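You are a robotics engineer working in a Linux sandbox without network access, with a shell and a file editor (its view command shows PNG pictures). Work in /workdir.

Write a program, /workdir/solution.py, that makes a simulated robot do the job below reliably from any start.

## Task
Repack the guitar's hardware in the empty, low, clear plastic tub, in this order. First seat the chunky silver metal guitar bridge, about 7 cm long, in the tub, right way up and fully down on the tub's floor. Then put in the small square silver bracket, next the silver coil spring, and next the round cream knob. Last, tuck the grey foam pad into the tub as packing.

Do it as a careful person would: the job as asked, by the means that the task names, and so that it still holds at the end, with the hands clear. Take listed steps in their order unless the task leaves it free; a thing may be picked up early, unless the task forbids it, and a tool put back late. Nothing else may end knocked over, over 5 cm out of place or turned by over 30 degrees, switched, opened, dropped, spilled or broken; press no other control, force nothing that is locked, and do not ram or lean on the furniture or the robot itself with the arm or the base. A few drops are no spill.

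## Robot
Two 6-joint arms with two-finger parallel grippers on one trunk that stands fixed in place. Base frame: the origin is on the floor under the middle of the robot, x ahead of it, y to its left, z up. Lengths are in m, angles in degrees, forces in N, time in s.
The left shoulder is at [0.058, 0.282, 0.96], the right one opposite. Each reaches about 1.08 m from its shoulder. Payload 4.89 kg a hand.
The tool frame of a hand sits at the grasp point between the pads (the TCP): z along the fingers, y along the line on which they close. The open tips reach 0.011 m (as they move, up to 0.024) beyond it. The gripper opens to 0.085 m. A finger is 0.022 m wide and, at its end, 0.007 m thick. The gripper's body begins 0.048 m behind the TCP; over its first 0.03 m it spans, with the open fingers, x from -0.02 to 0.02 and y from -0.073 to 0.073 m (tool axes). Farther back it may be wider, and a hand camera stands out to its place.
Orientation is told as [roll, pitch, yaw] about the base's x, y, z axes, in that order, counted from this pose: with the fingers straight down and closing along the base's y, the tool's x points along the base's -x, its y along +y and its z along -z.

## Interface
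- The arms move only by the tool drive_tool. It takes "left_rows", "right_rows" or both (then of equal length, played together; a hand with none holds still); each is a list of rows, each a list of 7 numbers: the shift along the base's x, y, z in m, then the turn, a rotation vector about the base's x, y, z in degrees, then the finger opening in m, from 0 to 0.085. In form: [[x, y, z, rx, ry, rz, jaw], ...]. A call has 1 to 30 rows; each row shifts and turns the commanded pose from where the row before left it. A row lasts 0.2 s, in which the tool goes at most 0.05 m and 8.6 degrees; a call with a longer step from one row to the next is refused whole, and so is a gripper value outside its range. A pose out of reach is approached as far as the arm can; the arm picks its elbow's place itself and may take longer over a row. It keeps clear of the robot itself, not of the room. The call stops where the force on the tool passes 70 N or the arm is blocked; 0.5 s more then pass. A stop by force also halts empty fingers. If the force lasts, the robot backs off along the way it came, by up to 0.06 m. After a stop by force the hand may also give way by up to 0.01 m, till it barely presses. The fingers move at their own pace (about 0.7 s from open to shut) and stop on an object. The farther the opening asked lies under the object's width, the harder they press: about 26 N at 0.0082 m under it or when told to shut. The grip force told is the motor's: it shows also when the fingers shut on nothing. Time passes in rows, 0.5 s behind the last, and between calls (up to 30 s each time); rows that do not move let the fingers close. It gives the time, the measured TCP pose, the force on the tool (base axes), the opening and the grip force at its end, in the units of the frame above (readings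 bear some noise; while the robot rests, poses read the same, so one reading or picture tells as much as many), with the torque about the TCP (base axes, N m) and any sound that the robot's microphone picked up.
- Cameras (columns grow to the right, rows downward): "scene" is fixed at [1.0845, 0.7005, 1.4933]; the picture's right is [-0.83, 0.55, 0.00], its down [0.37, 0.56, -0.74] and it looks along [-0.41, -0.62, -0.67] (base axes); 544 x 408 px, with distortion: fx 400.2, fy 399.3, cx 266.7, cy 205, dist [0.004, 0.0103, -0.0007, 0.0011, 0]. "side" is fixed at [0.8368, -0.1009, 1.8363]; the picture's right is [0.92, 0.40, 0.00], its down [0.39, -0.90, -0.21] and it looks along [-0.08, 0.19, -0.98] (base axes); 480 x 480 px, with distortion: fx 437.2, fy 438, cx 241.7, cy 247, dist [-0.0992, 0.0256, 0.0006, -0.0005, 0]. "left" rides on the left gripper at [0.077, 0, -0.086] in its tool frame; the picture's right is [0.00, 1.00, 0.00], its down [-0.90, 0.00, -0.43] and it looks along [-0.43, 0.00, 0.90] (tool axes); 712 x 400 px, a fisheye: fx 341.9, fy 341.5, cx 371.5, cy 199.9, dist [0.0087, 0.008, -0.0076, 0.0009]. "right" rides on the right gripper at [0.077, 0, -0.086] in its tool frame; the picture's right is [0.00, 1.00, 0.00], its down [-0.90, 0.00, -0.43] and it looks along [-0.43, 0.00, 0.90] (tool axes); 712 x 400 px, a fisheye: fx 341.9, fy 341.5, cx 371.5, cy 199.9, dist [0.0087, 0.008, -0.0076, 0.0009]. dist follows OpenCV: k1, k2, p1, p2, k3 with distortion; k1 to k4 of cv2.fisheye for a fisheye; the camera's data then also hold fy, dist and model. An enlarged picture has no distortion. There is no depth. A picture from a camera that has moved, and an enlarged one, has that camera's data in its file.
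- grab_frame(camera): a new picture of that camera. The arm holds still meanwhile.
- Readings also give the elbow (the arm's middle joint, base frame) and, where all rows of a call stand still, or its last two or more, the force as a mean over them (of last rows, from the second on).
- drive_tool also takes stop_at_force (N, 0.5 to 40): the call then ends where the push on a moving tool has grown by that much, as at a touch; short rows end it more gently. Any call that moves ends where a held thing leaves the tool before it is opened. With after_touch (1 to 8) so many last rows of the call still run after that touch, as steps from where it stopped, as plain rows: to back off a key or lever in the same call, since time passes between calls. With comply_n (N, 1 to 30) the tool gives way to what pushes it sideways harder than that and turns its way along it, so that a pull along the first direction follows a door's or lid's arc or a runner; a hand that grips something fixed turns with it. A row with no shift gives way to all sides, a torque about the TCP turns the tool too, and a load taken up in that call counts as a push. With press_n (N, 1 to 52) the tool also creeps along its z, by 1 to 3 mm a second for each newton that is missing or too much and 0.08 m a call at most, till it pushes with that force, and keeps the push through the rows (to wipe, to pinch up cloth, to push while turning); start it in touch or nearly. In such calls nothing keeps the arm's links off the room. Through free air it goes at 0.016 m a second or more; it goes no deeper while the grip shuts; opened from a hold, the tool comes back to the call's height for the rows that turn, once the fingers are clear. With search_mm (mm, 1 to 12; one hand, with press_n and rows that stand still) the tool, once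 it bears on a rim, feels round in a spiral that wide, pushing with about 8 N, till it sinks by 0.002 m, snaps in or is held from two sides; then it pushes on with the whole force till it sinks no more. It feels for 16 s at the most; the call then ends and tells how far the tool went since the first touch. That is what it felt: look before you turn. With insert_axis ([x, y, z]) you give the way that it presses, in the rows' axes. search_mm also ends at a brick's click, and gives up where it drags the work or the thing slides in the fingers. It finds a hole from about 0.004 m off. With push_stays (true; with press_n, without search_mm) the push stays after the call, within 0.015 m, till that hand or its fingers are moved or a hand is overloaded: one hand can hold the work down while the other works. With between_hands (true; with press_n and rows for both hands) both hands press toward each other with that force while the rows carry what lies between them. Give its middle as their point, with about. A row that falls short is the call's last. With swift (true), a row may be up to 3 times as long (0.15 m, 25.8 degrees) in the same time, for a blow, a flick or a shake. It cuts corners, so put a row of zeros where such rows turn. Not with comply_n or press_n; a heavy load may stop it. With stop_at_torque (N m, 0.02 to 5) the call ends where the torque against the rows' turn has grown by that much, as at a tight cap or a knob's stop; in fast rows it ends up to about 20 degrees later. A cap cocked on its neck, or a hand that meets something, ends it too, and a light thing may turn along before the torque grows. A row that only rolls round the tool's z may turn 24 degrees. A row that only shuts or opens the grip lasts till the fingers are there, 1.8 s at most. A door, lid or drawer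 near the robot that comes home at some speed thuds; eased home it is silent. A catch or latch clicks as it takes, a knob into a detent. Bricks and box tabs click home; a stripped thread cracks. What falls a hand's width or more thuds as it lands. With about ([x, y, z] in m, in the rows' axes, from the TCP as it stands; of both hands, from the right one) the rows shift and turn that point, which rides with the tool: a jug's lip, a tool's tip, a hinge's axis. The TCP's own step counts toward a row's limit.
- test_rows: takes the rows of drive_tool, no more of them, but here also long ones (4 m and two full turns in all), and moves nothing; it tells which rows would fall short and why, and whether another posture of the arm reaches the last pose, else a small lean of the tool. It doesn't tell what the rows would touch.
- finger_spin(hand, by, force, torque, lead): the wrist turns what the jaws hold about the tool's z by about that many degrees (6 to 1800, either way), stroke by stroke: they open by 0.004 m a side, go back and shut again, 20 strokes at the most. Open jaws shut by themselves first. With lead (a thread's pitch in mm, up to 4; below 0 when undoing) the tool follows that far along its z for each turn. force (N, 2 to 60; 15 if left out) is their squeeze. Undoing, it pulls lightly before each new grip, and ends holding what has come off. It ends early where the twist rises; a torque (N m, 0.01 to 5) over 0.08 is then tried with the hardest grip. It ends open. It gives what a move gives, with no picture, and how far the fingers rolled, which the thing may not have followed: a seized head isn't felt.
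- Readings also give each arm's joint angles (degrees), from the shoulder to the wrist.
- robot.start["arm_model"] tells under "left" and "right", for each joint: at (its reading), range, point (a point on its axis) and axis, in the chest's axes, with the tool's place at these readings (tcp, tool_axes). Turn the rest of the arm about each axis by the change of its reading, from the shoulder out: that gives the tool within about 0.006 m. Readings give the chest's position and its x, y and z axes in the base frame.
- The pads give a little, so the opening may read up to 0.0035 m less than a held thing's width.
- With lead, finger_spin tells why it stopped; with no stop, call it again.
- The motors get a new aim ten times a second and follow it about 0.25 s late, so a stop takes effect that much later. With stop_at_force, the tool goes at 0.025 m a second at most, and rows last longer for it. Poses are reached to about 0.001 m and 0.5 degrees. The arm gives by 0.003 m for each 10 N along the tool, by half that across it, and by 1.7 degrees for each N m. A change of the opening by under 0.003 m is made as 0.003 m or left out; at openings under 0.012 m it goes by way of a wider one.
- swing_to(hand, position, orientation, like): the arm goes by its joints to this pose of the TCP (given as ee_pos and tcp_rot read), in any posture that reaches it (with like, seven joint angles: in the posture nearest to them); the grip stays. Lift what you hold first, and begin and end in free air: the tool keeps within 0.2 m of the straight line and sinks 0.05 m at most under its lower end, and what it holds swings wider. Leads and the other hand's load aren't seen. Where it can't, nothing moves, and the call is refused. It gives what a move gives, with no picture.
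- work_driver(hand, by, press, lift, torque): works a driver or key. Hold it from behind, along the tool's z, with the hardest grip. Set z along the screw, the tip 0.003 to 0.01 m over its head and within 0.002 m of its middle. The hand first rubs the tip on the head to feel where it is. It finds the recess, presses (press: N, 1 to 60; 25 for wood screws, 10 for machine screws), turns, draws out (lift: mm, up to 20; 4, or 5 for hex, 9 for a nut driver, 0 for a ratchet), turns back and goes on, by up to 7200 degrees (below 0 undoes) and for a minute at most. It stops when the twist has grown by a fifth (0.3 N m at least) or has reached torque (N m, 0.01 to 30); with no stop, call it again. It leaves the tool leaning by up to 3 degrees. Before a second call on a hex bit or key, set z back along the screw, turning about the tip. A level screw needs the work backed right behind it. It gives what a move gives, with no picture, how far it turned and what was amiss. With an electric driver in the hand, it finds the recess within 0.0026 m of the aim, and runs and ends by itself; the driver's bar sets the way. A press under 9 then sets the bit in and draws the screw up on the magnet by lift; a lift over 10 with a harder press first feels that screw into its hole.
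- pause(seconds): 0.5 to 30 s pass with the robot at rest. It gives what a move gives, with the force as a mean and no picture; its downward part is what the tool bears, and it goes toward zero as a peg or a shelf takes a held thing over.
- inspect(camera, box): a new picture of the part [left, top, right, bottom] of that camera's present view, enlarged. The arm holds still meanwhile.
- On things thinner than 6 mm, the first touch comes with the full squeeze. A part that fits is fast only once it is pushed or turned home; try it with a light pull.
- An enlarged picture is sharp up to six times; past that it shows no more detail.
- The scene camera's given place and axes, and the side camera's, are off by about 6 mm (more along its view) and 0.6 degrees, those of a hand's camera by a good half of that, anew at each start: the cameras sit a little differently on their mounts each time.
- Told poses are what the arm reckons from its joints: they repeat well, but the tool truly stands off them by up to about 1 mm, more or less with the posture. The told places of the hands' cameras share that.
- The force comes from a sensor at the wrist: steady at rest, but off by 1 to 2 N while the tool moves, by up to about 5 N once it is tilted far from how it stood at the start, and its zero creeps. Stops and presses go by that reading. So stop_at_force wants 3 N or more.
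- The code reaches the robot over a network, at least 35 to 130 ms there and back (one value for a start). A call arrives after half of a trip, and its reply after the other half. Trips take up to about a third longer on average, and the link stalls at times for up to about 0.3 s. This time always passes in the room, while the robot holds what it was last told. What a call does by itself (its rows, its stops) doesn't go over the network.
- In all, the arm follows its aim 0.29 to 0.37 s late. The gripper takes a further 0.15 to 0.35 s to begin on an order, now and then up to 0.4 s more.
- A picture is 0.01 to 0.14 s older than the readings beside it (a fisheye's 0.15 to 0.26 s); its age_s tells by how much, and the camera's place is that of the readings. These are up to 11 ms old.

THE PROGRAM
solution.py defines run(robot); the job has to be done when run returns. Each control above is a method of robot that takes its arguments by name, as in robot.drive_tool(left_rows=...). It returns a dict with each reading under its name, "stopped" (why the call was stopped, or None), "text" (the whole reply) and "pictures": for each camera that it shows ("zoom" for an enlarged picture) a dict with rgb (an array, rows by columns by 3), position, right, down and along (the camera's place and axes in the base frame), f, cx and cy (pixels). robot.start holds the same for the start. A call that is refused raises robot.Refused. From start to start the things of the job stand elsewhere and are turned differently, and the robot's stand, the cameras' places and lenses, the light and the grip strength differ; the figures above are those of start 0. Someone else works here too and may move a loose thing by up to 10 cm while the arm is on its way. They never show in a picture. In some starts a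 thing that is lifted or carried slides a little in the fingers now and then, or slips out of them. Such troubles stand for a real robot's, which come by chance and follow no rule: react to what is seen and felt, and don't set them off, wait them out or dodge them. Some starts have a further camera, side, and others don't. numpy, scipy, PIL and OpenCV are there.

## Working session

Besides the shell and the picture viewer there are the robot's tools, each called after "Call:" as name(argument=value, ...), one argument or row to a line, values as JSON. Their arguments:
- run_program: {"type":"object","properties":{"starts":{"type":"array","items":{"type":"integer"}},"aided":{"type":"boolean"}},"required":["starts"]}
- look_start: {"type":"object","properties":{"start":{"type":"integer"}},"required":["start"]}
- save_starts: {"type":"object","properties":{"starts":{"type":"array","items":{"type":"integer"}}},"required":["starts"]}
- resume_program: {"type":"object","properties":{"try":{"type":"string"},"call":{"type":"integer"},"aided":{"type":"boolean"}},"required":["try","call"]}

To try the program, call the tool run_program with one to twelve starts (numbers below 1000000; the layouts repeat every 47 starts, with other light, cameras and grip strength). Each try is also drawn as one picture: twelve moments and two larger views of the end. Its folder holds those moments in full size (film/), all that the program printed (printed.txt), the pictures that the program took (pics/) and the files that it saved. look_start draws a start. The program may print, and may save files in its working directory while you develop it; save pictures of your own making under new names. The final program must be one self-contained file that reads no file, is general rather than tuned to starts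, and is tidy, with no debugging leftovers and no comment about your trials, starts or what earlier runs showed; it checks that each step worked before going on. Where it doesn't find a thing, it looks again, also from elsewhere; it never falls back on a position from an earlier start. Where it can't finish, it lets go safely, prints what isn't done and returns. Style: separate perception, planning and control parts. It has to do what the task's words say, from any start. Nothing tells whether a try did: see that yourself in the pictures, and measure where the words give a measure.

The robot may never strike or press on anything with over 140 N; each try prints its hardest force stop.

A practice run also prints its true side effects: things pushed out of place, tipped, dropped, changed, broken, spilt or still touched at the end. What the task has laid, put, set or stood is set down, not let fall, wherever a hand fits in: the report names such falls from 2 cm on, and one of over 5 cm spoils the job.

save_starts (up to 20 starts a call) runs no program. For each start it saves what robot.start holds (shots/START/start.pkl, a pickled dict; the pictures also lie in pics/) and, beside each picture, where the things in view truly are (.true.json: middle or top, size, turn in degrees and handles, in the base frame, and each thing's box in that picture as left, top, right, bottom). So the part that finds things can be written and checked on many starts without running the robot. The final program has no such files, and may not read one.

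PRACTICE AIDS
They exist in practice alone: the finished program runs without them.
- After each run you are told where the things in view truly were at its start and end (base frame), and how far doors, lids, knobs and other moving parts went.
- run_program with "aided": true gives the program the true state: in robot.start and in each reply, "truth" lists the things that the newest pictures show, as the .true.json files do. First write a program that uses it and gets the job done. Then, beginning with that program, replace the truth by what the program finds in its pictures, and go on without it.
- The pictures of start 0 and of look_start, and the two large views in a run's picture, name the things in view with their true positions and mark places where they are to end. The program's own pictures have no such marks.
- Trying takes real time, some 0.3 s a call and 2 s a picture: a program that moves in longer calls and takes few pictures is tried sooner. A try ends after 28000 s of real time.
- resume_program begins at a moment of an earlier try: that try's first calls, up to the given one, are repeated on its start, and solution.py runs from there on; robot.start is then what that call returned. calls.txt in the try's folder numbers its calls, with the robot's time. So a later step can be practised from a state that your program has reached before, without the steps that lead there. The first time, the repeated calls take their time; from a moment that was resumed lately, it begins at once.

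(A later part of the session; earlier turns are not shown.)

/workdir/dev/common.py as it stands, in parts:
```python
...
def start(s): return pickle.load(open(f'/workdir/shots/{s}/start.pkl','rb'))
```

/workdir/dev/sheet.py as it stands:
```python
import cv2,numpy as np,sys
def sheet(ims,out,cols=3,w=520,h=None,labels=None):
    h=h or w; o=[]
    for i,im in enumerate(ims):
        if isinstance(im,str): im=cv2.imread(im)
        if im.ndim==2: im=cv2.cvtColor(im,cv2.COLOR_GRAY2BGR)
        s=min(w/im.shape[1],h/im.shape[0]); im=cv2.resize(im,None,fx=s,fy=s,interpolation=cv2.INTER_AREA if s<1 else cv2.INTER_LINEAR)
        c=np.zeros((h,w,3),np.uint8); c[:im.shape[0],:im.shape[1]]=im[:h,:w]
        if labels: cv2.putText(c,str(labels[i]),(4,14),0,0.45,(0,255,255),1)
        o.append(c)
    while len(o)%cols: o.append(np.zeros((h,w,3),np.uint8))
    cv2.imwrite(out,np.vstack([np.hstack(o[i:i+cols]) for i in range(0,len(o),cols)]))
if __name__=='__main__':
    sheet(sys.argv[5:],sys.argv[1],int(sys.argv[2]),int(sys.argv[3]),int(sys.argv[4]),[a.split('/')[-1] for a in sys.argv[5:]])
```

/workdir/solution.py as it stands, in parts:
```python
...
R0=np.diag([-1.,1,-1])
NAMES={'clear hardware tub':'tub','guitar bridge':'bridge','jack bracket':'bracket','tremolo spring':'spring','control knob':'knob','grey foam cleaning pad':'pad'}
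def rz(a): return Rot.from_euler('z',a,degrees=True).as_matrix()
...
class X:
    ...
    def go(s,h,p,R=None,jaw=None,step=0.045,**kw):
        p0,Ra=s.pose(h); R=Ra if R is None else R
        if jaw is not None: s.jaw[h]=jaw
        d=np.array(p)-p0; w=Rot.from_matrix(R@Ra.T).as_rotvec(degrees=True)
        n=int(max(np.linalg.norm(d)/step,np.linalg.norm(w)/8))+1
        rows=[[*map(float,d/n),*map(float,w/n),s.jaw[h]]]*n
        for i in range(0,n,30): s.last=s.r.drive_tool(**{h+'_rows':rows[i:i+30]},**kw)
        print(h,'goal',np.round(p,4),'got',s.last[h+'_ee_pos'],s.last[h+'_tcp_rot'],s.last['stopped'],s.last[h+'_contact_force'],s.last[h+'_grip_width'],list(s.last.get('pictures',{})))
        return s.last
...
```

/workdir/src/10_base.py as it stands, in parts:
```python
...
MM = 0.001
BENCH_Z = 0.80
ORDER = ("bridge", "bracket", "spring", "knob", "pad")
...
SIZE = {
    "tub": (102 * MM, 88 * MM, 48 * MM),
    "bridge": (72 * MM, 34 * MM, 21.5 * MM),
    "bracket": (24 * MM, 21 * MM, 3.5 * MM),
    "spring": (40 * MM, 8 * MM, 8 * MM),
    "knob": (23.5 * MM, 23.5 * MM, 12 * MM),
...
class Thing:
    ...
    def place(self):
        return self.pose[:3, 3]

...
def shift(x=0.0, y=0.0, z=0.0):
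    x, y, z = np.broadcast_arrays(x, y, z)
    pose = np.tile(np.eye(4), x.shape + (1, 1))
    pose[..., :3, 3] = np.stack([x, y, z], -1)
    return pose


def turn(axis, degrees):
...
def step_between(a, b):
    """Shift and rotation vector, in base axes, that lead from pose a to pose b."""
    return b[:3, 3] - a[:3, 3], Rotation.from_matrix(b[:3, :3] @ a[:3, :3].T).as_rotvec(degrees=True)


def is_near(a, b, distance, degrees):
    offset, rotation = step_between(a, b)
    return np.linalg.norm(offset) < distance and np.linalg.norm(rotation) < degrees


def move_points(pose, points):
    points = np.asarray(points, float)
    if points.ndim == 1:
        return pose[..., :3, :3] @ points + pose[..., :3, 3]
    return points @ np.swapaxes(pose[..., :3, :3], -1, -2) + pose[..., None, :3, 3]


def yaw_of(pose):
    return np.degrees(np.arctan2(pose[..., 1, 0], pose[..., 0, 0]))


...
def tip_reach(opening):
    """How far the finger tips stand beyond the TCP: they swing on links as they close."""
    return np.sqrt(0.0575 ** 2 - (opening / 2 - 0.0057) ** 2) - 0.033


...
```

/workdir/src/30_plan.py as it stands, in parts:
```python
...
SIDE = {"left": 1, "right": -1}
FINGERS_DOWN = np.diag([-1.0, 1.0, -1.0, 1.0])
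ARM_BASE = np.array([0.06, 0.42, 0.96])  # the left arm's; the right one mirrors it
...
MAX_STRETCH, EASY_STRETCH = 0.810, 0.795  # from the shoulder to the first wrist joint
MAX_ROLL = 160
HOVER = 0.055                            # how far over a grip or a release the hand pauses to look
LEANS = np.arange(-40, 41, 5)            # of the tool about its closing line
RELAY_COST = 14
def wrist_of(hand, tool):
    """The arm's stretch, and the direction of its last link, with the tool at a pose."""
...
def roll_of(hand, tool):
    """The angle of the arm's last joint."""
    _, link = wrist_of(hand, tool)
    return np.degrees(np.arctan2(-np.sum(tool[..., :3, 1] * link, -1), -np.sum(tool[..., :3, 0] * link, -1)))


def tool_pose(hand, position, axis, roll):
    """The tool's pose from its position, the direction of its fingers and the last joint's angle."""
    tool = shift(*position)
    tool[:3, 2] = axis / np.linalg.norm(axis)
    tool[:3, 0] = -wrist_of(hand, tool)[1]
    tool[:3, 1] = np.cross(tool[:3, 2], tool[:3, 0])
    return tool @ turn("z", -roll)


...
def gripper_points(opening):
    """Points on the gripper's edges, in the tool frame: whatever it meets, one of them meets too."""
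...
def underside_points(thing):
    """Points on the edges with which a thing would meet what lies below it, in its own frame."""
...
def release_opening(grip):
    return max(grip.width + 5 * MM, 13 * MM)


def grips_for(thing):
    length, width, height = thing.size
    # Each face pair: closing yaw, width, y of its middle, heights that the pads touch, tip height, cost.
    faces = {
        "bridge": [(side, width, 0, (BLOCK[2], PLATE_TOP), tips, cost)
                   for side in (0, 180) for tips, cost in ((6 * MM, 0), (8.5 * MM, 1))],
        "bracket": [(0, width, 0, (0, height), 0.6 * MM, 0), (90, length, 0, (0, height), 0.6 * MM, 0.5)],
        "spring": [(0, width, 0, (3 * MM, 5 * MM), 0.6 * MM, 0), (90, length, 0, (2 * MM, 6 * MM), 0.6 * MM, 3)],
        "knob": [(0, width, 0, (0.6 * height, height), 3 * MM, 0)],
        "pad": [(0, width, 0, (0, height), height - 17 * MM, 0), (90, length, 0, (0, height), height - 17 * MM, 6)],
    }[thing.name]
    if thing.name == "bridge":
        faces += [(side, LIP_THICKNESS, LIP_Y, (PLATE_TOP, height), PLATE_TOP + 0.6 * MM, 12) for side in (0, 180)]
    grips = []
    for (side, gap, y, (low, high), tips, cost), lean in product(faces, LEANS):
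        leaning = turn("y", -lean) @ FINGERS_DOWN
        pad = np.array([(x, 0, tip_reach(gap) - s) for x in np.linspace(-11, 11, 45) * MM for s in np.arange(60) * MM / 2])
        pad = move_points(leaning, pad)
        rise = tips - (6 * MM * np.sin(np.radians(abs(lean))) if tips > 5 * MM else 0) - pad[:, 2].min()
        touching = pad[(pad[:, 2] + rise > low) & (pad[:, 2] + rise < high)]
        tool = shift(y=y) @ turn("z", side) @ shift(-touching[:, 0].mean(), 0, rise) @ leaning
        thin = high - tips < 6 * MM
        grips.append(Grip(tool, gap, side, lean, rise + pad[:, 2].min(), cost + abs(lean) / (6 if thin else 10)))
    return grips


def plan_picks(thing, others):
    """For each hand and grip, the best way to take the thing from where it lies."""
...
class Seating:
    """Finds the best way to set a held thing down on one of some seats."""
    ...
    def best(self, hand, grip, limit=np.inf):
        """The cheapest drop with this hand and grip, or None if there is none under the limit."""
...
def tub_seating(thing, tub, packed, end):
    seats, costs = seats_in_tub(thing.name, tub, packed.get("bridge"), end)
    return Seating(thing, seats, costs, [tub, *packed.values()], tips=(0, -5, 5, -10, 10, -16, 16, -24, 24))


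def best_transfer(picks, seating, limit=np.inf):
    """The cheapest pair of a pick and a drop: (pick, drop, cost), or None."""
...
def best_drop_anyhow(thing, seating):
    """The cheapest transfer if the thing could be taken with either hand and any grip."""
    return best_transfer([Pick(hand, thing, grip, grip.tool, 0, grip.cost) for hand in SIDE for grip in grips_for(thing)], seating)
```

```bash
cd /workdir; df -h . | tail -1; python3 - <<'E'
s=open('src/30_plan.py').read()
s=s.replace('''HOVER = 0.055                            # how far over a grip or a release the hand pauses to look
''','''HOVER = 0.06                             # about how far over a grip or a release the hand pauses to look
CARRY_Z = BENCH_Z + SIZE["tub"][2] + 8 * MM   # what is held stays this high: just over the rim
TRAVEL_Z = BENCH_Z + SIZE["tub"][2] + 18 * MM  # and the empty hand this high
''')
s=s.replace("rise = tips - (6 * MM * np.sin(np.radians(abs(lean))) if tips > 5 * MM else 0) - pad[:, 2].min()","rise = tips - (6 * MM * np.sin(np.radians(abs(lean))) if thing.name == \"bridge\" and gap == width else 0) - pad[:, 2].min()")
s+='''

def lifted_to(tool, points, height):
    """The tool moved up or down until the lowest of the points, given in its frame, is at this height."""
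    return shift(z=height - move_points(tool, points)[:, 2].min()) @ tool


def within_reach(hand, tool):
    """The pose itself, or else leaned outward until the arm reaches it."""
    position, axis, roll = tool[:3, 3], tool[:3, 2], roll_of(hand, tool)
    outward = np.append(position[:2] - ARM_BASE[:2] * [1, SIDE[hand]], 0)
    for push in np.arange(0, 1.2, 0.03):
        tool = tool_pose(hand, position, axis + push * outward / np.linalg.norm(outward), roll)
        if wrist_of(hand, tool)[0] < MAX_STRETCH + 2 * MM:
            break
    return tool


def plan_route(hand, start, goal, points, height):
    """Poses that lead up, across and down, with the points over a height and the wrist within its range."""
    rolls = roll_of(hand, start), roll_of(hand, goal)
    offset, rotation = step_between(start, goal)
    count = int(max(np.linalg.norm(offset) / 0.03, abs(rolls[1] - rolls[0]) / 7, np.linalg.norm(rotation) / 7)) + 2
    route = []
    for t in np.linspace(0, 1, count):
        tool = tool_pose(hand, start[:3, 3] + t * offset, (1 - t) * start[:3, 2] + t * goal[:3, 2],
                         (1 - t) * rolls[0] + t * rolls[1])
        for _ in range(2):
            tool = within_reach(hand, max(tool, lifted_to(tool, points, height), key=lambda pose: pose[2, 3]))
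        route.append(tool)
    return route + [goal]


def relay_seating(thing, hand, others, bare, toward):
    """Seats on bare bench from which the given hand takes the thing with ease."""
    x, y = (a.ravel() for a in np.meshgrid(np.arange(0.6, 1.0, 0.015), np.arange(-0.3, 0.3, 0.015)))
    room = bare.room_at(x, y)
    for other in others:
        room = np.minimum(room, np.hypot(x - other.place[0], y - other.place[1]) - other.size[0] * 0.55)
    upright = shift(x, y, BENCH_Z + 0.08) @ FINGERS_DOWN
    strain = sum(np.maximum(wrist_of(h, upright)[0] - EASY_STRETCH, 0) * (2 if h == hand else 1) for h in SIDE)
    cost = strain / (20 * MM) + np.maximum(thing.size[0] / 2 + 0.05 - room, 0) / (4 * MM)
    cost += np.hypot(x - toward[0], y - toward[1]) / 0.1 + np.hypot(x - thing.place[0], y - thing.place[1]) / 0.2
    spots = np.argsort(cost)[:8]
    spot, yaw = (a.ravel() for a in np.meshgrid(spots, np.arange(0, 360, 15)))
    # Lengthwise away from the other arm, it can be gripped with a lean toward that arm.
    base = ARM_BASE * [1, SIDE[hand], 1]
    askew = np.abs(np.sin(np.radians(yaw) - np.arctan2(y[spot] - base[1], x[spot] - base[0])))
    return Seating(thing, shift(x[spot], y[spot], BENCH_Z) @ turn("z", yaw), cost[spot] + 2 * askew, others)
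'''
open('src/30_plan.py','w').write(s)
E
cat > src/40_control.py <<'E'


# ======================================================================================
# Control
# ======================================================================================

class Trouble(Exception):
    """A step did not work; the job looks again and tries anew."""


class Arm:
    """One arm with its gripper."""

    def __init__(self, robot, hand):
        self.robot, self.hand, self.reading = robot, hand, robot.start
        self.opening = 0.085
        self.held = self.grip = None
        self.home = self.pose

    @property
    def pose(self):
        pose = shift(*self.reading[self.hand + "_ee_pos"])
        pose[:3, :3] = Rotation.from_euler("xyz", self.reading[self.hand + "_tcp_rot"], degrees=True).as_matrix()
        return pose @ FINGERS_DOWN

    @property
    def width(self):
        return self.reading[self.hand + "_grip_width"]

    @property
    def points(self):
        """The gripper and what it holds, in the tool frame."""
        points = gripper_points(self.width)
        if self.held:
            points = np.vstack([points, move_points(np.linalg.inv(self.grip.tool), underside_points(self.held))])
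        return points

    @property
    def safe_height(self):
        return CARRY_Z if self.held else TRAVEL_Z

    def hover_over(self, tool):
        return lifted_to(tool, self.points, self.safe_height)

    def _rows(self, start, poses, pace):
        rows = []
        for a, b in zip([start] + poses, poses):
            offset, rotation = step_between(a, b)
            count = int(max(np.linalg.norm(offset) / pace, np.linalg.norm(rotation) / 8)) + 1
            rows += [[*map(float, offset / count), *map(float, rotation / count), self.opening]] * count
        return rows

    def _drive(self, rows, **options):
        """Plays the rows; returns why they were stopped, or None."""
        for i in range(0, len(rows), 30):
            self.reading = self.robot.drive_tool(**{self.hand + "_rows": rows[i:i + 30]}, **options)
            if self.reading["stopped"]:
                return self.reading["stopped"]
        return None

    def _still(self, count):
        return [[0.0] * 6 + [self.opening]] * count

    def rest(self):
        self._drive(self._still(2))

    def move(self, poses, pace=0.04):
        """Goes through the poses and comes to rest at the last."""
        stopped = self._drive(self._rows(self.pose, poses, pace) + self._still(3))
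        if stopped:
            self.rest()
        self.check_hold()
        if stopped or not is_near(self.pose, poses[-1], 4 * MM, 2):
            raise Trouble(f"the {self.hand} hand fell short of its aim ({stopped})")

    def travel(self, goal):
        self.move(plan_route(self.hand, self.pose, goal, self.points, self.safe_height), 0.03 if self.held else 0.045)

    def rise(self):
        """Straight up, clear of everything."""
        hover = self.hover_over(self.pose)
        if hover[2, 3] > self.pose[2, 3] + MM:
            self.move([within_reach(self.hand, hover)], 0.012)

    def lower(self, goal, beyond=0.0):
        """Feels its way down to the goal, or a little beyond; returns how far over the goal it ends."""
        over = goal.copy()
        over[2, 3] = self.pose[2, 3]
        if not is_near(self.pose, over, 1.5 * MM, 1):
            self.move([over], 0.02)
        near = shift(z=min(5 * MM, over[2, 3] - goal[2, 3])) @ goal
        rows = self._rows(self.pose, [near], 5 * MM) + self._rows(near, [shift(z=-beyond) @ goal], 1.3 * MM)
        self._drive(rows + self._still(1), stop_at_force=4)
        return self.pose[2, 3] - goal[2, 3]

    def set_opening(self, opening):
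        if abs(opening - self.opening) > 0.1 * MM:
            self.opening = float(np.clip(opening, 0, 0.085))
            self._drive(self._still(3))

    def close_on(self, thing, grip):
        self.set_opening(grip.width - (14 * MM if thing.name == "pad" else 12 * MM))
        self.held, self.grip = thing, grip
        try:
            self.check_hold()
        except Trouble:
            self.set_opening(grip.width + 10 * MM)
            raise Trouble(f"the fingers missed the {thing.name}") from None

    def check_hold(self):
        if not self.held:
            return
        if self.held.name == "pad":
            holds = self.reading[self.hand + "_finger_force"] > 1 and self.width < self.grip.width + 5 * MM
        else:
            holds = self.width > self.opening + min(3 * MM, self.grip.width / 3)
        if not holds:
            name, self.held = self.held.name, None
            raise Trouble(f"the {name} slipped out")

    def let_go(self):
        opening, self.held = max(release_opening(self.grip), self.width + 4 * MM), None
        self.set_opening(opening)

    def park(self):
        """Back over the robot's own side of the bench, out of the way of the other arm and the cameras."""
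        goal = shift(0.5, SIDE[self.hand] * 0.42, BENCH_Z + 0.22) @ FINGERS_DOWN
        if not is_near(self.pose, goal, 0.02, 10):
            self.rise()
            self.travel(goal)
E
cat > src/50_job.py <<'E'


# ======================================================================================
# The job
# ======================================================================================

class Job:
    def __init__(self, robot):
        self.robot = robot
        self.eyes = Eyes(robot)
        self.arms = {hand: Arm(robot, hand) for hand in SIDE}
        self.seen = {}      # the tub and the loose things, where they were last seen
        self.inside = {}    # the packed things, in the tub's frame
        self.end = 1        # the end of the bridge that takes the bracket and the knob

    @property
    def tub(self):
        return self.seen["tub"]

    @property
    def packed(self):
        return {name: replace(thing, pose=self.tub.pose @ thing.pose) for name, thing in self.inside.items()}

    def others(self, name):
        return [thing for other, thing in self.seen.items() if other != name]

    def use(self, hand):
        for other, arm in self.arms.items():
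            if other != hand:
                arm.park()
        return self.arms[hand]

    def locate(self, name):
        if name not in self.seen:
            self.seen[name] = self.eyes.find(name)
        return self.seen[name]

    def take(self, pick):
        arm, name = self.use(pick.hand), pick.thing.name
        arm.set_opening(0.085 if not self.eyes.is_calibrated(arm.hand) else pick.opening)
        arm.travel(arm.hover_over(pick.tool))
        self.eyes.calibrate(arm)
        arm.set_opening(pick.opening)
        thing = self.eyes.look_closely(arm, pick.thing)
        if thing is None:
            del self.seen[name]
            raise Trouble(f"the {name} is not where it was")
        self.seen[name] = thing
        if not is_near(thing.pose, pick.thing.pose, 0.025, 15):
            raise Trouble(f"the {name} lies elsewhere now")
        tool = thing.pose @ pick.grip.tool
        extension = (tip_reach(pick.grip.width) - tip_reach(pick.opening)) * -tool[2, 2]
        to_bench = pick.grip.tips + extension
        if pick.grip.tips < MM:
            short = arm.lower(shift(z=-to_bench) @ tool, beyond=2.5 * MM)
        else:
            short = arm.lower(tool)
        print("  short", round(short, 4))
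        if short > 2.2 * MM:
            raise Trouble(f"the fingers met something over the {name}")
        if pick.grip.tips < MM:
            arm.move([shift(z=extension + 0.5 * MM) @ arm.pose])
        del self.seen[name]
        arm.close_on(thing, pick.grip)
        arm.rise()
        return arm

    def set_down(self, arm, drop):
        short = arm.lower(drop.tool, beyond=2.5 * MM if drop.fall < MM else 0)
        print("  down", round(short, 4), arm.reading[arm.hand + "_contact_force"], arm.width)
        arm.check_hold()
        if short > 6 * MM:
            print("  HIGH")
        arm.let_go()
        arm.rise()

    def relay(self, thing, picks, hand):
        seating = relay_seating(thing, hand, self.others(thing.name), self.eyes.bare_bench(self.others(None)), self.tub.place)
        pick, drop, cost = best_transfer(picks, seating)
        print("  relay", pick.hand, pick.grip.width, pick.grip.lean, drop.rest[:2, 3].round(3), round(cost, 1))
        arm = self.take(pick)
        arm.travel(arm.hover_over(drop.tool))
        self.set_down(arm, drop)
        self.seen[thing.name] = replace(thing, pose=drop.rest)

    def pack(self, name):
        thing = self.locate(name)
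        seating = tub_seating(thing, self.tub, self.packed, self.end)
        ideal = best_drop_anyhow(thing, seating)
        picks = plan_picks(thing, self.others(name))
        direct = best_transfer(picks, seating, ideal[2] + RELAY_COST)
        if not direct:
            return self.relay(thing, picks, ideal[0].hand)
        pick, drop, cost = direct
        print("  direct", pick.hand, pick.grip.width, pick.grip.lean, round(drop.fall, 4), round(cost, 1))
        arm = self.take(pick)
        for _ in range(4):
            arm.travel(arm.hover_over(drop.tool))
            self.seen["tub"] = self.eyes.look_closely(arm, self.tub) or self.eyes.find("tub")
            drop = tub_seating(thing, self.tub, self.packed, self.end).best(arm.hand, arm.grip)
            if is_near(arm.pose, arm.hover_over(drop.tool), 0.02, 20):
                break
        arm.travel(arm.hover_over(drop.tool))
        self.set_down(arm, drop)
        self.seen["tub"] = self.eyes.look_closely(arm, self.tub) or self.eyes.find("tub")
        rest = self.eyes.look_closely(arm, replace(thing, pose=drop.rest), take=False)
        self.inside[name] = replace(rest, pose=np.linalg.inv(self.tub.pose) @ rest.pose)
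        print("  in tub", (self.inside[name].place / MM).round(1), round(yaw_of(self.inside[name].pose)))

    def run(self):
        for name in ("tub",) + ORDER:
            self.locate(name)
        for name in ORDER:
            print(name)
            if name == "bracket":
                knob = self.seen["knob"]
                self.end = min((1, -1), key=lambda end: best_drop_anyhow(knob, tub_seating(knob, self.tub, self.packed, end))[2])
            for _ in range(8):
                if name in self.inside:
                    break
                try:
                    self.pack(name)
                except Trouble as trouble:
                    print("  TROUBLE", trouble, [round(a.reading["time"]) for a in self.arms.values()])
                    for arm in self.arms.values():
                        arm.rise()
        for arm in self.arms.values():
            arm.park()


def run(robot):
    Job(robot).run()
E
cat > dev/aided_eyes.py <<'E'


import pickle
NAMES={'clear hardware tub':'tub','guitar bridge':'bridge','jack bracket':'bracket','tremolo spring':'spring','control knob':'knob','grey foam cleaning pad':'pad'}
def _proj(pic,P):
    q=(np.atleast_2d(P)-pic['position'])@np.array([pic['right'],pic['down'],pic['along']]).T
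    K=np.array([[pic['f'],0,pic['cx']],[0,pic.get('fy',pic['f']),pic['cy']],[0,0,1.]])
    if pic.get('model')=='fisheye': return cv2.fisheye.projectPoints(q[None].copy(),np.zeros(3),np.zeros(3),K,np.array(pic['dist'],float))[0][0]
    return cv2.projectPoints(q.copy(),np.zeros(3),np.zeros(3),K,np.array(pic.get('dist',np.zeros(5)),float))[0][:,0]
class Bare:
    def __init__(s,ps): s.x=min(p[0] for p in ps)
    def room_at(s,x,y): return x-s.x+0.04
class Eyes:
    def __init__(s,robot):
        s.robot=robot; s.cal=set(); s.log=[]; s.T={}; s.note(robot.start); s.ps=[t.place for t in s.T.values()]; s.prev={}
    def note(s,r):
        s.raw={}
        for t in r.get('truth',[]):
            n=NAMES.get(t['name'])
            if n and 'centre' in t:
                if n=='pad':
                    cs=np.array(t['corners']); e=max([cs[1]-cs[0],cs[2]-cs[1]],key=np.linalg.norm); yaw=np.degrees(np.arctan2(e[1],e[0]))
                else: yaw=t['yaw']
                c=t['centre']; z=c[2]-SIZE[n][2]/2; z=BENCH_Z if z<0.8016 else z
                s.T[n]=Thing(n,shift(c[0],c[1],z)@turn('z',yaw),SIZE[n]); s.raw[n]=t
    def keep(s,kind,name,cam,r,arm=None):
        s.note(r); p=dict(list(r['pictures'].values())[0]); p['rgb']=cv2.imencode('.png',p['rgb'])[1]
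        s.log.append(dict(kind=kind,name=name,cam=cam,pic=p,truth=dict(s.raw),tool=arm and arm.pose,width=arm and arm.width,held=arm and arm.held and arm.held.name,grip=arm and arm.held and arm.grip.tool))
        pickle.dump(s.log,open('log.pkl','wb'))
    def zoom(s,cam,P,rad,arm=None):
        pic=dict(s.robot.start['pictures'][cam])
        if arm:
            T=arm.pose; pic['position']=move_points(T,[0.077,0,-0.086])
            for k,v in (('right',[0,1,0]),('down',[-.9017,0,-.4324]),('along',[-.4324,0,.9017])): pic[k]=T[:3,:3]@v
        u=_proj(pic,P)[0]; r=rad*pic['f']/np.linalg.norm(P-pic['position']); H,W=pic['rgb'].shape[:2]
        box=[int(np.clip(v,0,m-1)) for v,m in zip((u[0]-r,u[1]-r,u[0]+r,u[1]+r),(W,H,W,H))]
        return s.robot.inspect(camera=cam,box=box)
    def find(s,name):
        if s.prev.get(name): s.keep('base',name,'scene',s.robot.grab_frame(camera='scene'))
        s.prev[name]=1
        try: s.keep('far',name,'scene',s.zoom('scene',s.T[name].middle,0.085))
        except s.robot.Refused as e: print('refused',e)
        return s.T[name]
    def is_calibrated(s,h): return h in s.cal
    def calibrate(s,arm):
        if arm.hand not in s.cal:
            s.cal.add(arm.hand); s.keep('fingers',None,arm.hand,s.zoom(arm.hand,move_points(arm.pose,[0,0,0]),0.055,arm),arm)
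    def look_closely(s,arm,thing,take=True):
        if take: s.keep('close',thing.name,arm.hand,s.zoom(arm.hand,thing.middle,thing.size[0]/2+0.03,arm),arm)
        t=s.T[thing.name]
        if not take: print('  truth',s.raw.get(thing.name))
        if t.name not in ('bridge','tub') and take:
            q=360 if t.name=='knob' else 180
            d=(yaw_of(t.pose)-yaw_of(thing.pose)+q/2)%q-q/2
            t=replace(t,pose=shift(*t.place)@turn('z',yaw_of(thing.pose)+(d if q==180 else 0)))
        return t
    def bare_bench(s,things): return Bare(s.ps)
E
cat src/10_base.py dev/aided_eyes.py src/30_plan.py src/40_control.py src/50_job.py > solution.py; python3 -c "import solution"
```

```text
/dev/vda        252G  1.8G   80G   3% /
```

Call:
run_program(
  starts=[0,1],
  aided=true,
)

```text
start 0: the program ran to its end; ended at 169 s after 78 calls; force stops 0; side effects: none; picture: runs/008_start0/film.png
truly, at the start (base frame, m): guitar bridge middle [0.812, -0.177, 0.811], turned 72.0 degrees; clear hardware tub top [0.851, -0.054, 0.803], turned -44.0 degrees; jack bracket middle [0.86, -0.269, 0.802], turned 10.0 degrees; clear hardware tub middle [0.851, -0.054, 0.824], turned -48.0 degrees; tremolo spring middle [0.931, 0.123, 0.804], turned 69.0 degrees; control knob middle [0.818, 0.32, 0.806], turned -96.0 degrees; grey foam cleaning pad middle [0.94, 0.408, 0.814]
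truly, at the end (base frame, m): guitar bridge middle [0.851, -0.052, 0.815], turned -49.0 degrees; clear hardware tub top [0.851, -0.054, 0.803], turned -44.0 degrees; jack bracket middle [0.864, -0.077, 0.818], turned -50.0 degrees; clear hardware tub middle [0.851, -0.054, 0.824], turned -48.0 degrees; tremolo spring middle [0.828, -0.071, 0.808], turned 132.0 degrees; control knob middle [0.872, -0.078, 0.825], turned -157.0 degrees; grey foam cleaning pad middle [0.839, -0.047, 0.832]
truly, parts that move: ink pad lid turns from 0 (shut) to 115 (open) degrees: -0 at the start, -0 to -0 on the way, -0 at the end; third tuning peg turns from 0 (shut) to 360 (open) degrees: 0 at the start, 0 to 0 on the way, 0 at the end; control plate tone knob turns from 0 (shut) to 300 (open) degrees: 0 at the start, 0 to 0 on the way, 0 at the end; third string post turns from 0 (shut) to 360 (open) degrees: 0 at the start, 0 to 0 on the way, 0 at the end; second tuning peg turns from 0 (shut) to 360 (open) degrees: 0 at the start, 0 to 0 on the way, 0 at the end; second string post turns from 0 (shut) to 360 (open) degrees: 0 at the start, 0 to 0 on the way, 0 at the end; sixth string post turns from 0 (shut) to 360 (open) degrees: -0 at the start, -0 to -0 on the way, -0 at the end; first tuning peg turns from 0 (shut) to 360 (open) degrees: 0 at the start, 0 to 0 on the way, 0 at the end
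bridge
  direct right 0.034 -5 0.0 2.8
  short -0.0003
  down 0.0008 [0.5, 0.0, 1.0] 0.034
  truth {'name': 'guitar bridge', 'centre': [0.85, -0.053, 0.815], 'size': [0.072, 0.034, 0.022], 'yaw': -48.0, 'tilt': 0, 'foot_top_z': [0.804, 0.825]}
  in tub [-1.4 -0.1  4.2] 0
bracket
  direct right 0.021 0 0.0 2.2
  short -0.0004
  down 0.0008 [-0.6, 0.0, 1.4] 0.0207
  truth {'name': 'jack bracket', 'centre': [0.863, -0.077, 0.818], 'size': [0.024, 0.021, 0.004], 'yaw': -49.0, 'tilt': 6, 'foot_top_z': [0.815, 0.821]}
  in tub [25.1 -6.5 16.2] -1
spring
  direct left 0.04 15 0.0115 12.2
  short -0.0008
  down 0.0004 [0.2, 0.2, 0.7] 0.04
  truth {'name': 'tremolo spring', 'centre': [0.827, -0.071, 0.808], 'size': [0.04, 0.008, 0.008], 'yaw': 132.0, 'tilt': 112, 'foot_top_z': [0.802, 0.813]}
  in tub [ -3.4 -29.2   4. ] 180
knob
  direct left 0.0235 15 0.0047 4.0
  short -0.0001
  down -0.0002 [-0.8, 0.4, -0.2] 0.0229
  truth {'name': 'control knob', 'centre': [0.872, -0.078, 0.825], 'size': [0.024, 0.023, 0.012], 'yaw': -156.0, 'tilt': 6, 'foot_top_z': [0.818, 0.833]}
  in tub [31.9 -0.5 19. ] -108
pad
  direct left 0.035 5 0.002 4.8
  short 0.0002
  down 0.0 [-0.7, -0.1, 1.3] 0.0233
  truth {'name': 'grey foam cleaning pad', 'centre': [0.839, -0.047, 0.832], 'corners': [[0.871, -0.056, 0.829], [0.833, -0.014, 0.836], [0.807, -0.037, 0.836], [0.844, -0.08, 0.829]], 'top_z': 0.847}
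  in tub [-13.2  -4.2  18. ] -180

start 1: the program ran to its end; ended at 211 s after 99 calls; force stops 0; side effects: none; picture: runs/008_start1/film.png
truly, at the start (base frame, m): guitar bridge middle [0.894, -0.383, 0.811], turned -132.0 degrees; clear hardware tub top [0.913, -0.239, 0.803], turned 3.0 degrees; jack bracket middle [0.821, -0.398, 0.802], turned 12.0 degrees; clear hardware tub middle [0.913, -0.239, 0.824], turned -1.0 degrees; tremolo spring middle [1.025, -0.287, 0.804], turned -124.0 degrees; control knob middle [1.018, -0.207, 0.806], turned -134.0 degrees; grey foam cleaning pad middle [0.912, 0.129, 0.814]
truly, at the end (base frame, m): guitar bridge middle [0.912, -0.239, 0.815], turned 178.0 degrees; clear hardware tub top [0.913, -0.239, 0.803], turned 3.0 degrees; jack bracket middle [0.941, -0.238, 0.818], turned -2.0 degrees; clear hardware tub middle [0.913, -0.239, 0.824], turned -1.0 degrees; tremolo spring middle [0.911, -0.268, 0.808], turned -1.0 degrees; control knob middle [0.945, -0.237, 0.825], turned -149.0 degrees; grey foam cleaning pad middle [0.9, -0.233, 0.832]
truly, parts that move: ink pad lid turns from 0 (shut) to 115 (open) degrees: -0 at the start, -0 to -0 on the way, -0 at the end; control plate volume knob turns from 0 (shut) to 300 (open) degrees: 0 at the start, 0 to 0 on the way, 0 at the end; control plate tone knob turns from 0 (shut) to 300 (open) degrees: 0 at the start, 0 to 0 on the way, 0 at the end; third tuning peg turns from 0 (shut) to 360 (open) degrees: 0 at the start, 0 to 0 on the way, 0 at the end; second tuning peg turns from 0 (shut) to 360 (open) degrees: 0 at the start, 0 to 0 on the way, 0 at the end; first tuning peg turns from 0 (shut) to 360 (open) degrees: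 0 at the start, 0 to 0 on the way, 0 at the end; sixth tuning peg turns from 0 (shut) to 360 (open) degrees: -0 at the start, -0 to -0 on the way, -0 at the end; fifth tuning peg turns from 0 (shut) to 360 (open) degrees: -0 at the start, -0 to -0 on the way, -0 at the end
bridge
  direct right 0.034 0 0.0 2.1
  short 0.0006
  TROUBLE the bridge slipped out [6, 22]
  direct right 0.034 0 0.0 2.0
  short 0.0
  down 0.0032 [-0.6, 0.3, 1.5] 0.034
  truth {'name': 'guitar bridge', 'centre': [0.912, -0.238, 0.815], 'size': [0.072, 0.034, 0.022], 'yaw': 179.0, 'tilt': 0, 'foot_top_z': [0.804, 0.825]}
  in tub [-1.   1.   4.2] -180
bracket
  direct right 0.021 5 0.0071 3.5
  short -0.0004
  down 0.0003 [-0.6, 1.0, 0.6] 0.0209
  truth {'name': 'jack bracket', 'centre': [0.939, -0.237, 0.818], 'size': [0.024, 0.021, 0.004], 'yaw': 0.0, 'tilt': 6, 'foot_top_z': [0.815, 0.821]}
  in tub [26.   2.5 16.2] 1
spring
  direct right 0.04 25 0.0156 14.6
  short -0.0003
  down 0.0002 [-0.8, -0.8, 1.8] 0.04
  truth {'name': 'tremolo spring', 'centre': [0.911, -0.268, 0.808], 'size': [0.04, 0.008, 0.008], 'yaw': -1.0, 'tilt': 112, 'foot_top_z': [0.802, 0.813]}
  in tub [ -1.5 -29.    4. ] 0
knob
  direct right 0.0235 20 0.0047 5.7
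  short -0.0013
  down -0.0006 [0.1, 0.6, 0.2] 0.0232
  truth {'name': 'control knob', 'centre': [0.942, -0.237, 0.826], 'size': [0.024, 0.023, 0.012], 'yaw': -148.0, 'tilt': 6, 'foot_top_z': [0.818, 0.833]}
  in tub [29.   2.5 20. ] -147
pad
  relay left 0.035 5 [0.855 0.   ] 6.7
  short -0.0008
  down 0.0004 [-0.4, -0.2, 2.3] 0.0223
  direct right 0.035 5 0.002 4.3
  short 0.0004
  down 0.0002 [0.0, 0.6, 1.7] 0.0223
  truth {'name': 'grey foam cleaning pad', 'centre': [0.9, -0.233, 0.832], 'corners': [[0.928, -0.216, 0.836], [0.872, -0.214, 0.827], [0.871, -0.249, 0.835], [0.927, -0.251, 0.836]], 'top_z': 0.845}
  in tub [-13.1   5.8  18. ] 179
```

```bash
cd /workdir; cat runs/008_start1/calls.txt | head -30 | tr '\n' ';'; cat > dev/logview.py <<'E'
import pickle,sys,cv2,numpy as np
from sheet import sheet
def entries(run): return pickle.load(open(f'/workdir/runs/{run}/log.pkl','rb'))
def img(e): return cv2.imdecode(e['pic']['rgb'],1)[...,::-1].copy()
if __name__=='__main__':
    L=entries(sys.argv[1]); idx=[int(a) for a in sys.argv[2:]] or range(len(L))
    sheet([img(L[i]) for i in idx],'/workdir/view/a.png',6 if len(idx)>12 else 4,260 if len(idx)>12 else 380,None,[f"{i} {L[i]['kind']} {L[i]['name']}" for i in idx])
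E
cd dev; python3 logview.py 008_start1
```

```text
1 0.1 s inspect;2 0.2 s inspect;3 0.4 s inspect;4 0.6 s inspect;5 0.7 s inspect;6 0.9 s inspect;7 6.3 s drive_tool;8 10.7 s drive_tool;9 10.8 s inspect;10 12.8 s drive_tool;11 13.0 s inspect;12 16.6 s drive_tool;13 18.4 s drive_tool;14 20.4 s drive_tool;15 21.6 s drive_tool;16 23.2 s drive_tool;17 23.4 s grab_frame;18 23.5 s inspect;19 26.8 s drive_tool;20 29.6 s drive_tool;21 29.7 s inspect;22 33.8 s drive_tool;23 35.8 s drive_tool;24 38.1 s drive_tool;25 40.9 s drive_tool;26 41.1 s inspect;27 43.1 s drive_tool;28 46.8 s drive_tool;29 48.5 s drive_tool;30 50.9 s drive_tool;
```

View /workdir/view/a.png

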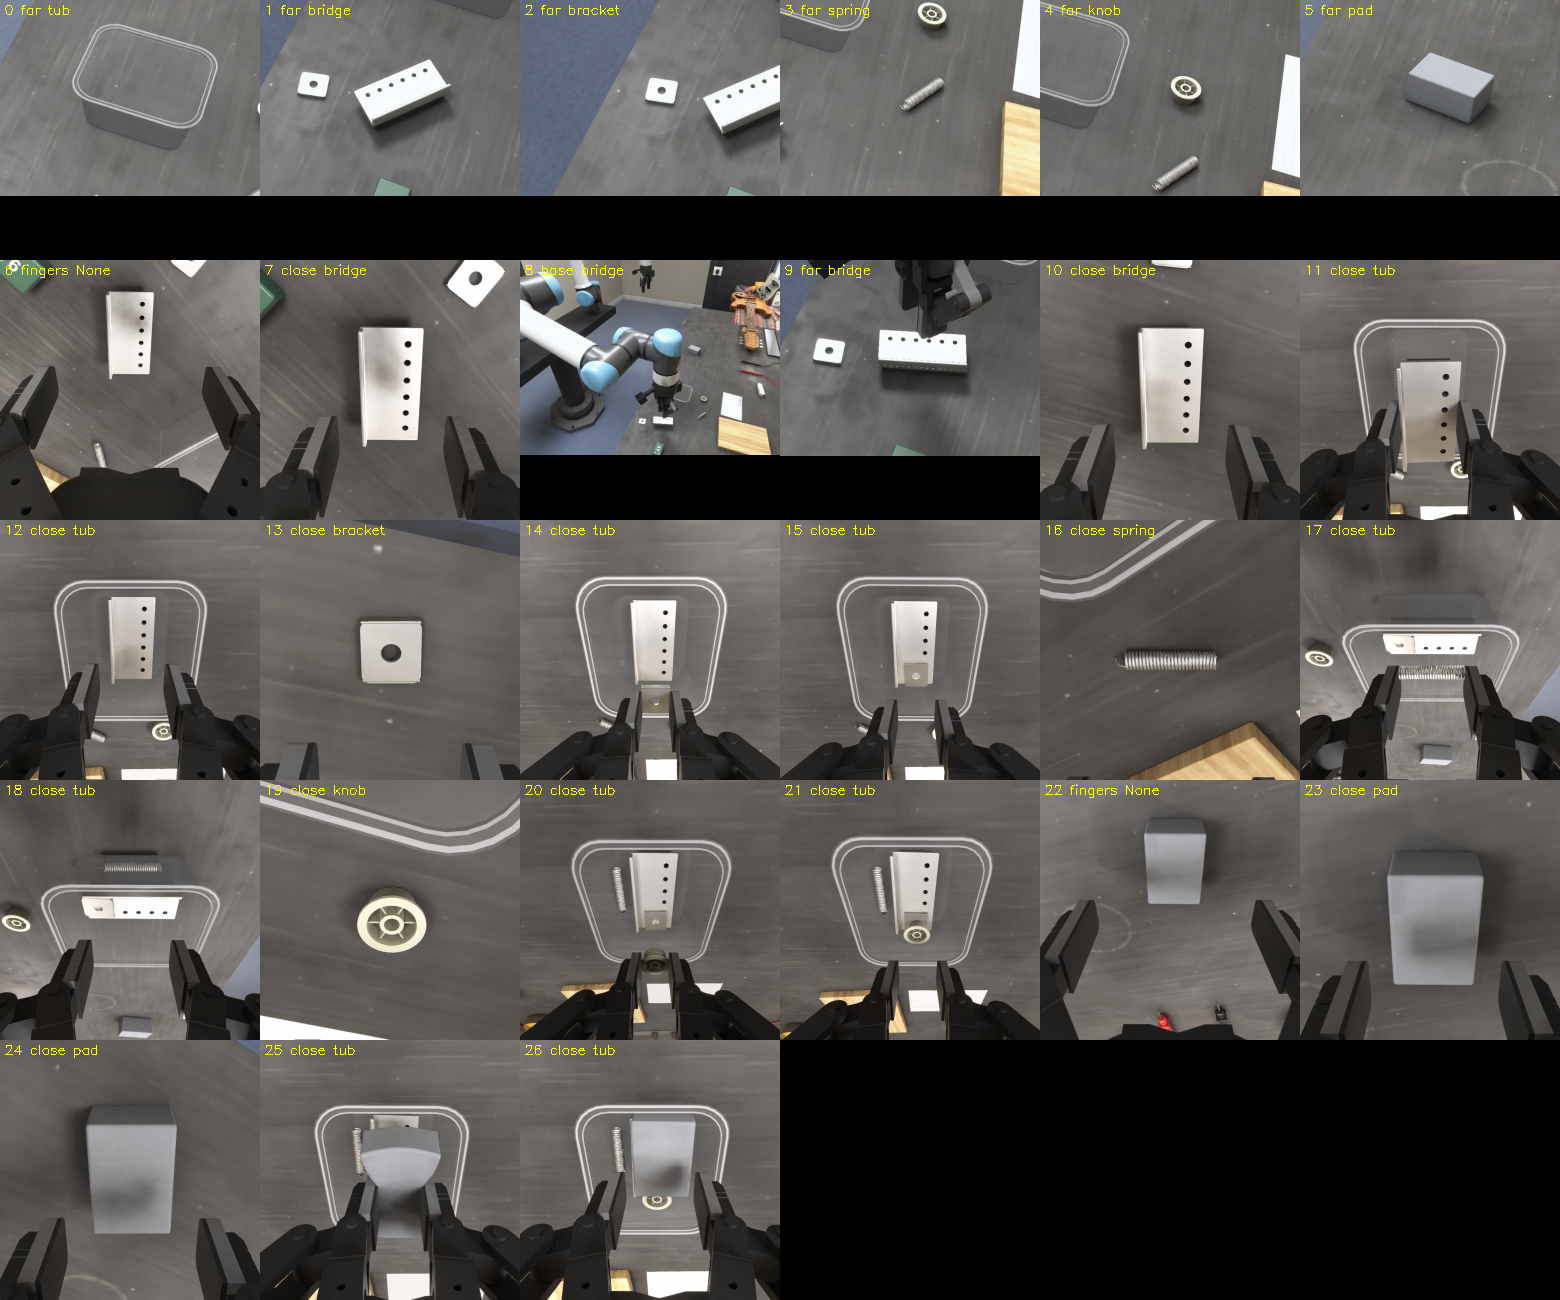

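```bash
cd /workdir; cat > dev/quiet.py <<'E'


_run = run
def run(robot):
    import contextlib, time
    t=time.time()
    with open('trace.txt','w') as f, contextlib.redirect_stdout(f):
        _run(robot)
    print('real',round(time.time()-t))
E
cat src/10_base.py dev/aided_eyes.py src/30_plan.py src/40_control.py src/50_job.py dev/quiet.py > solution.py
```

```text
(no output)
```

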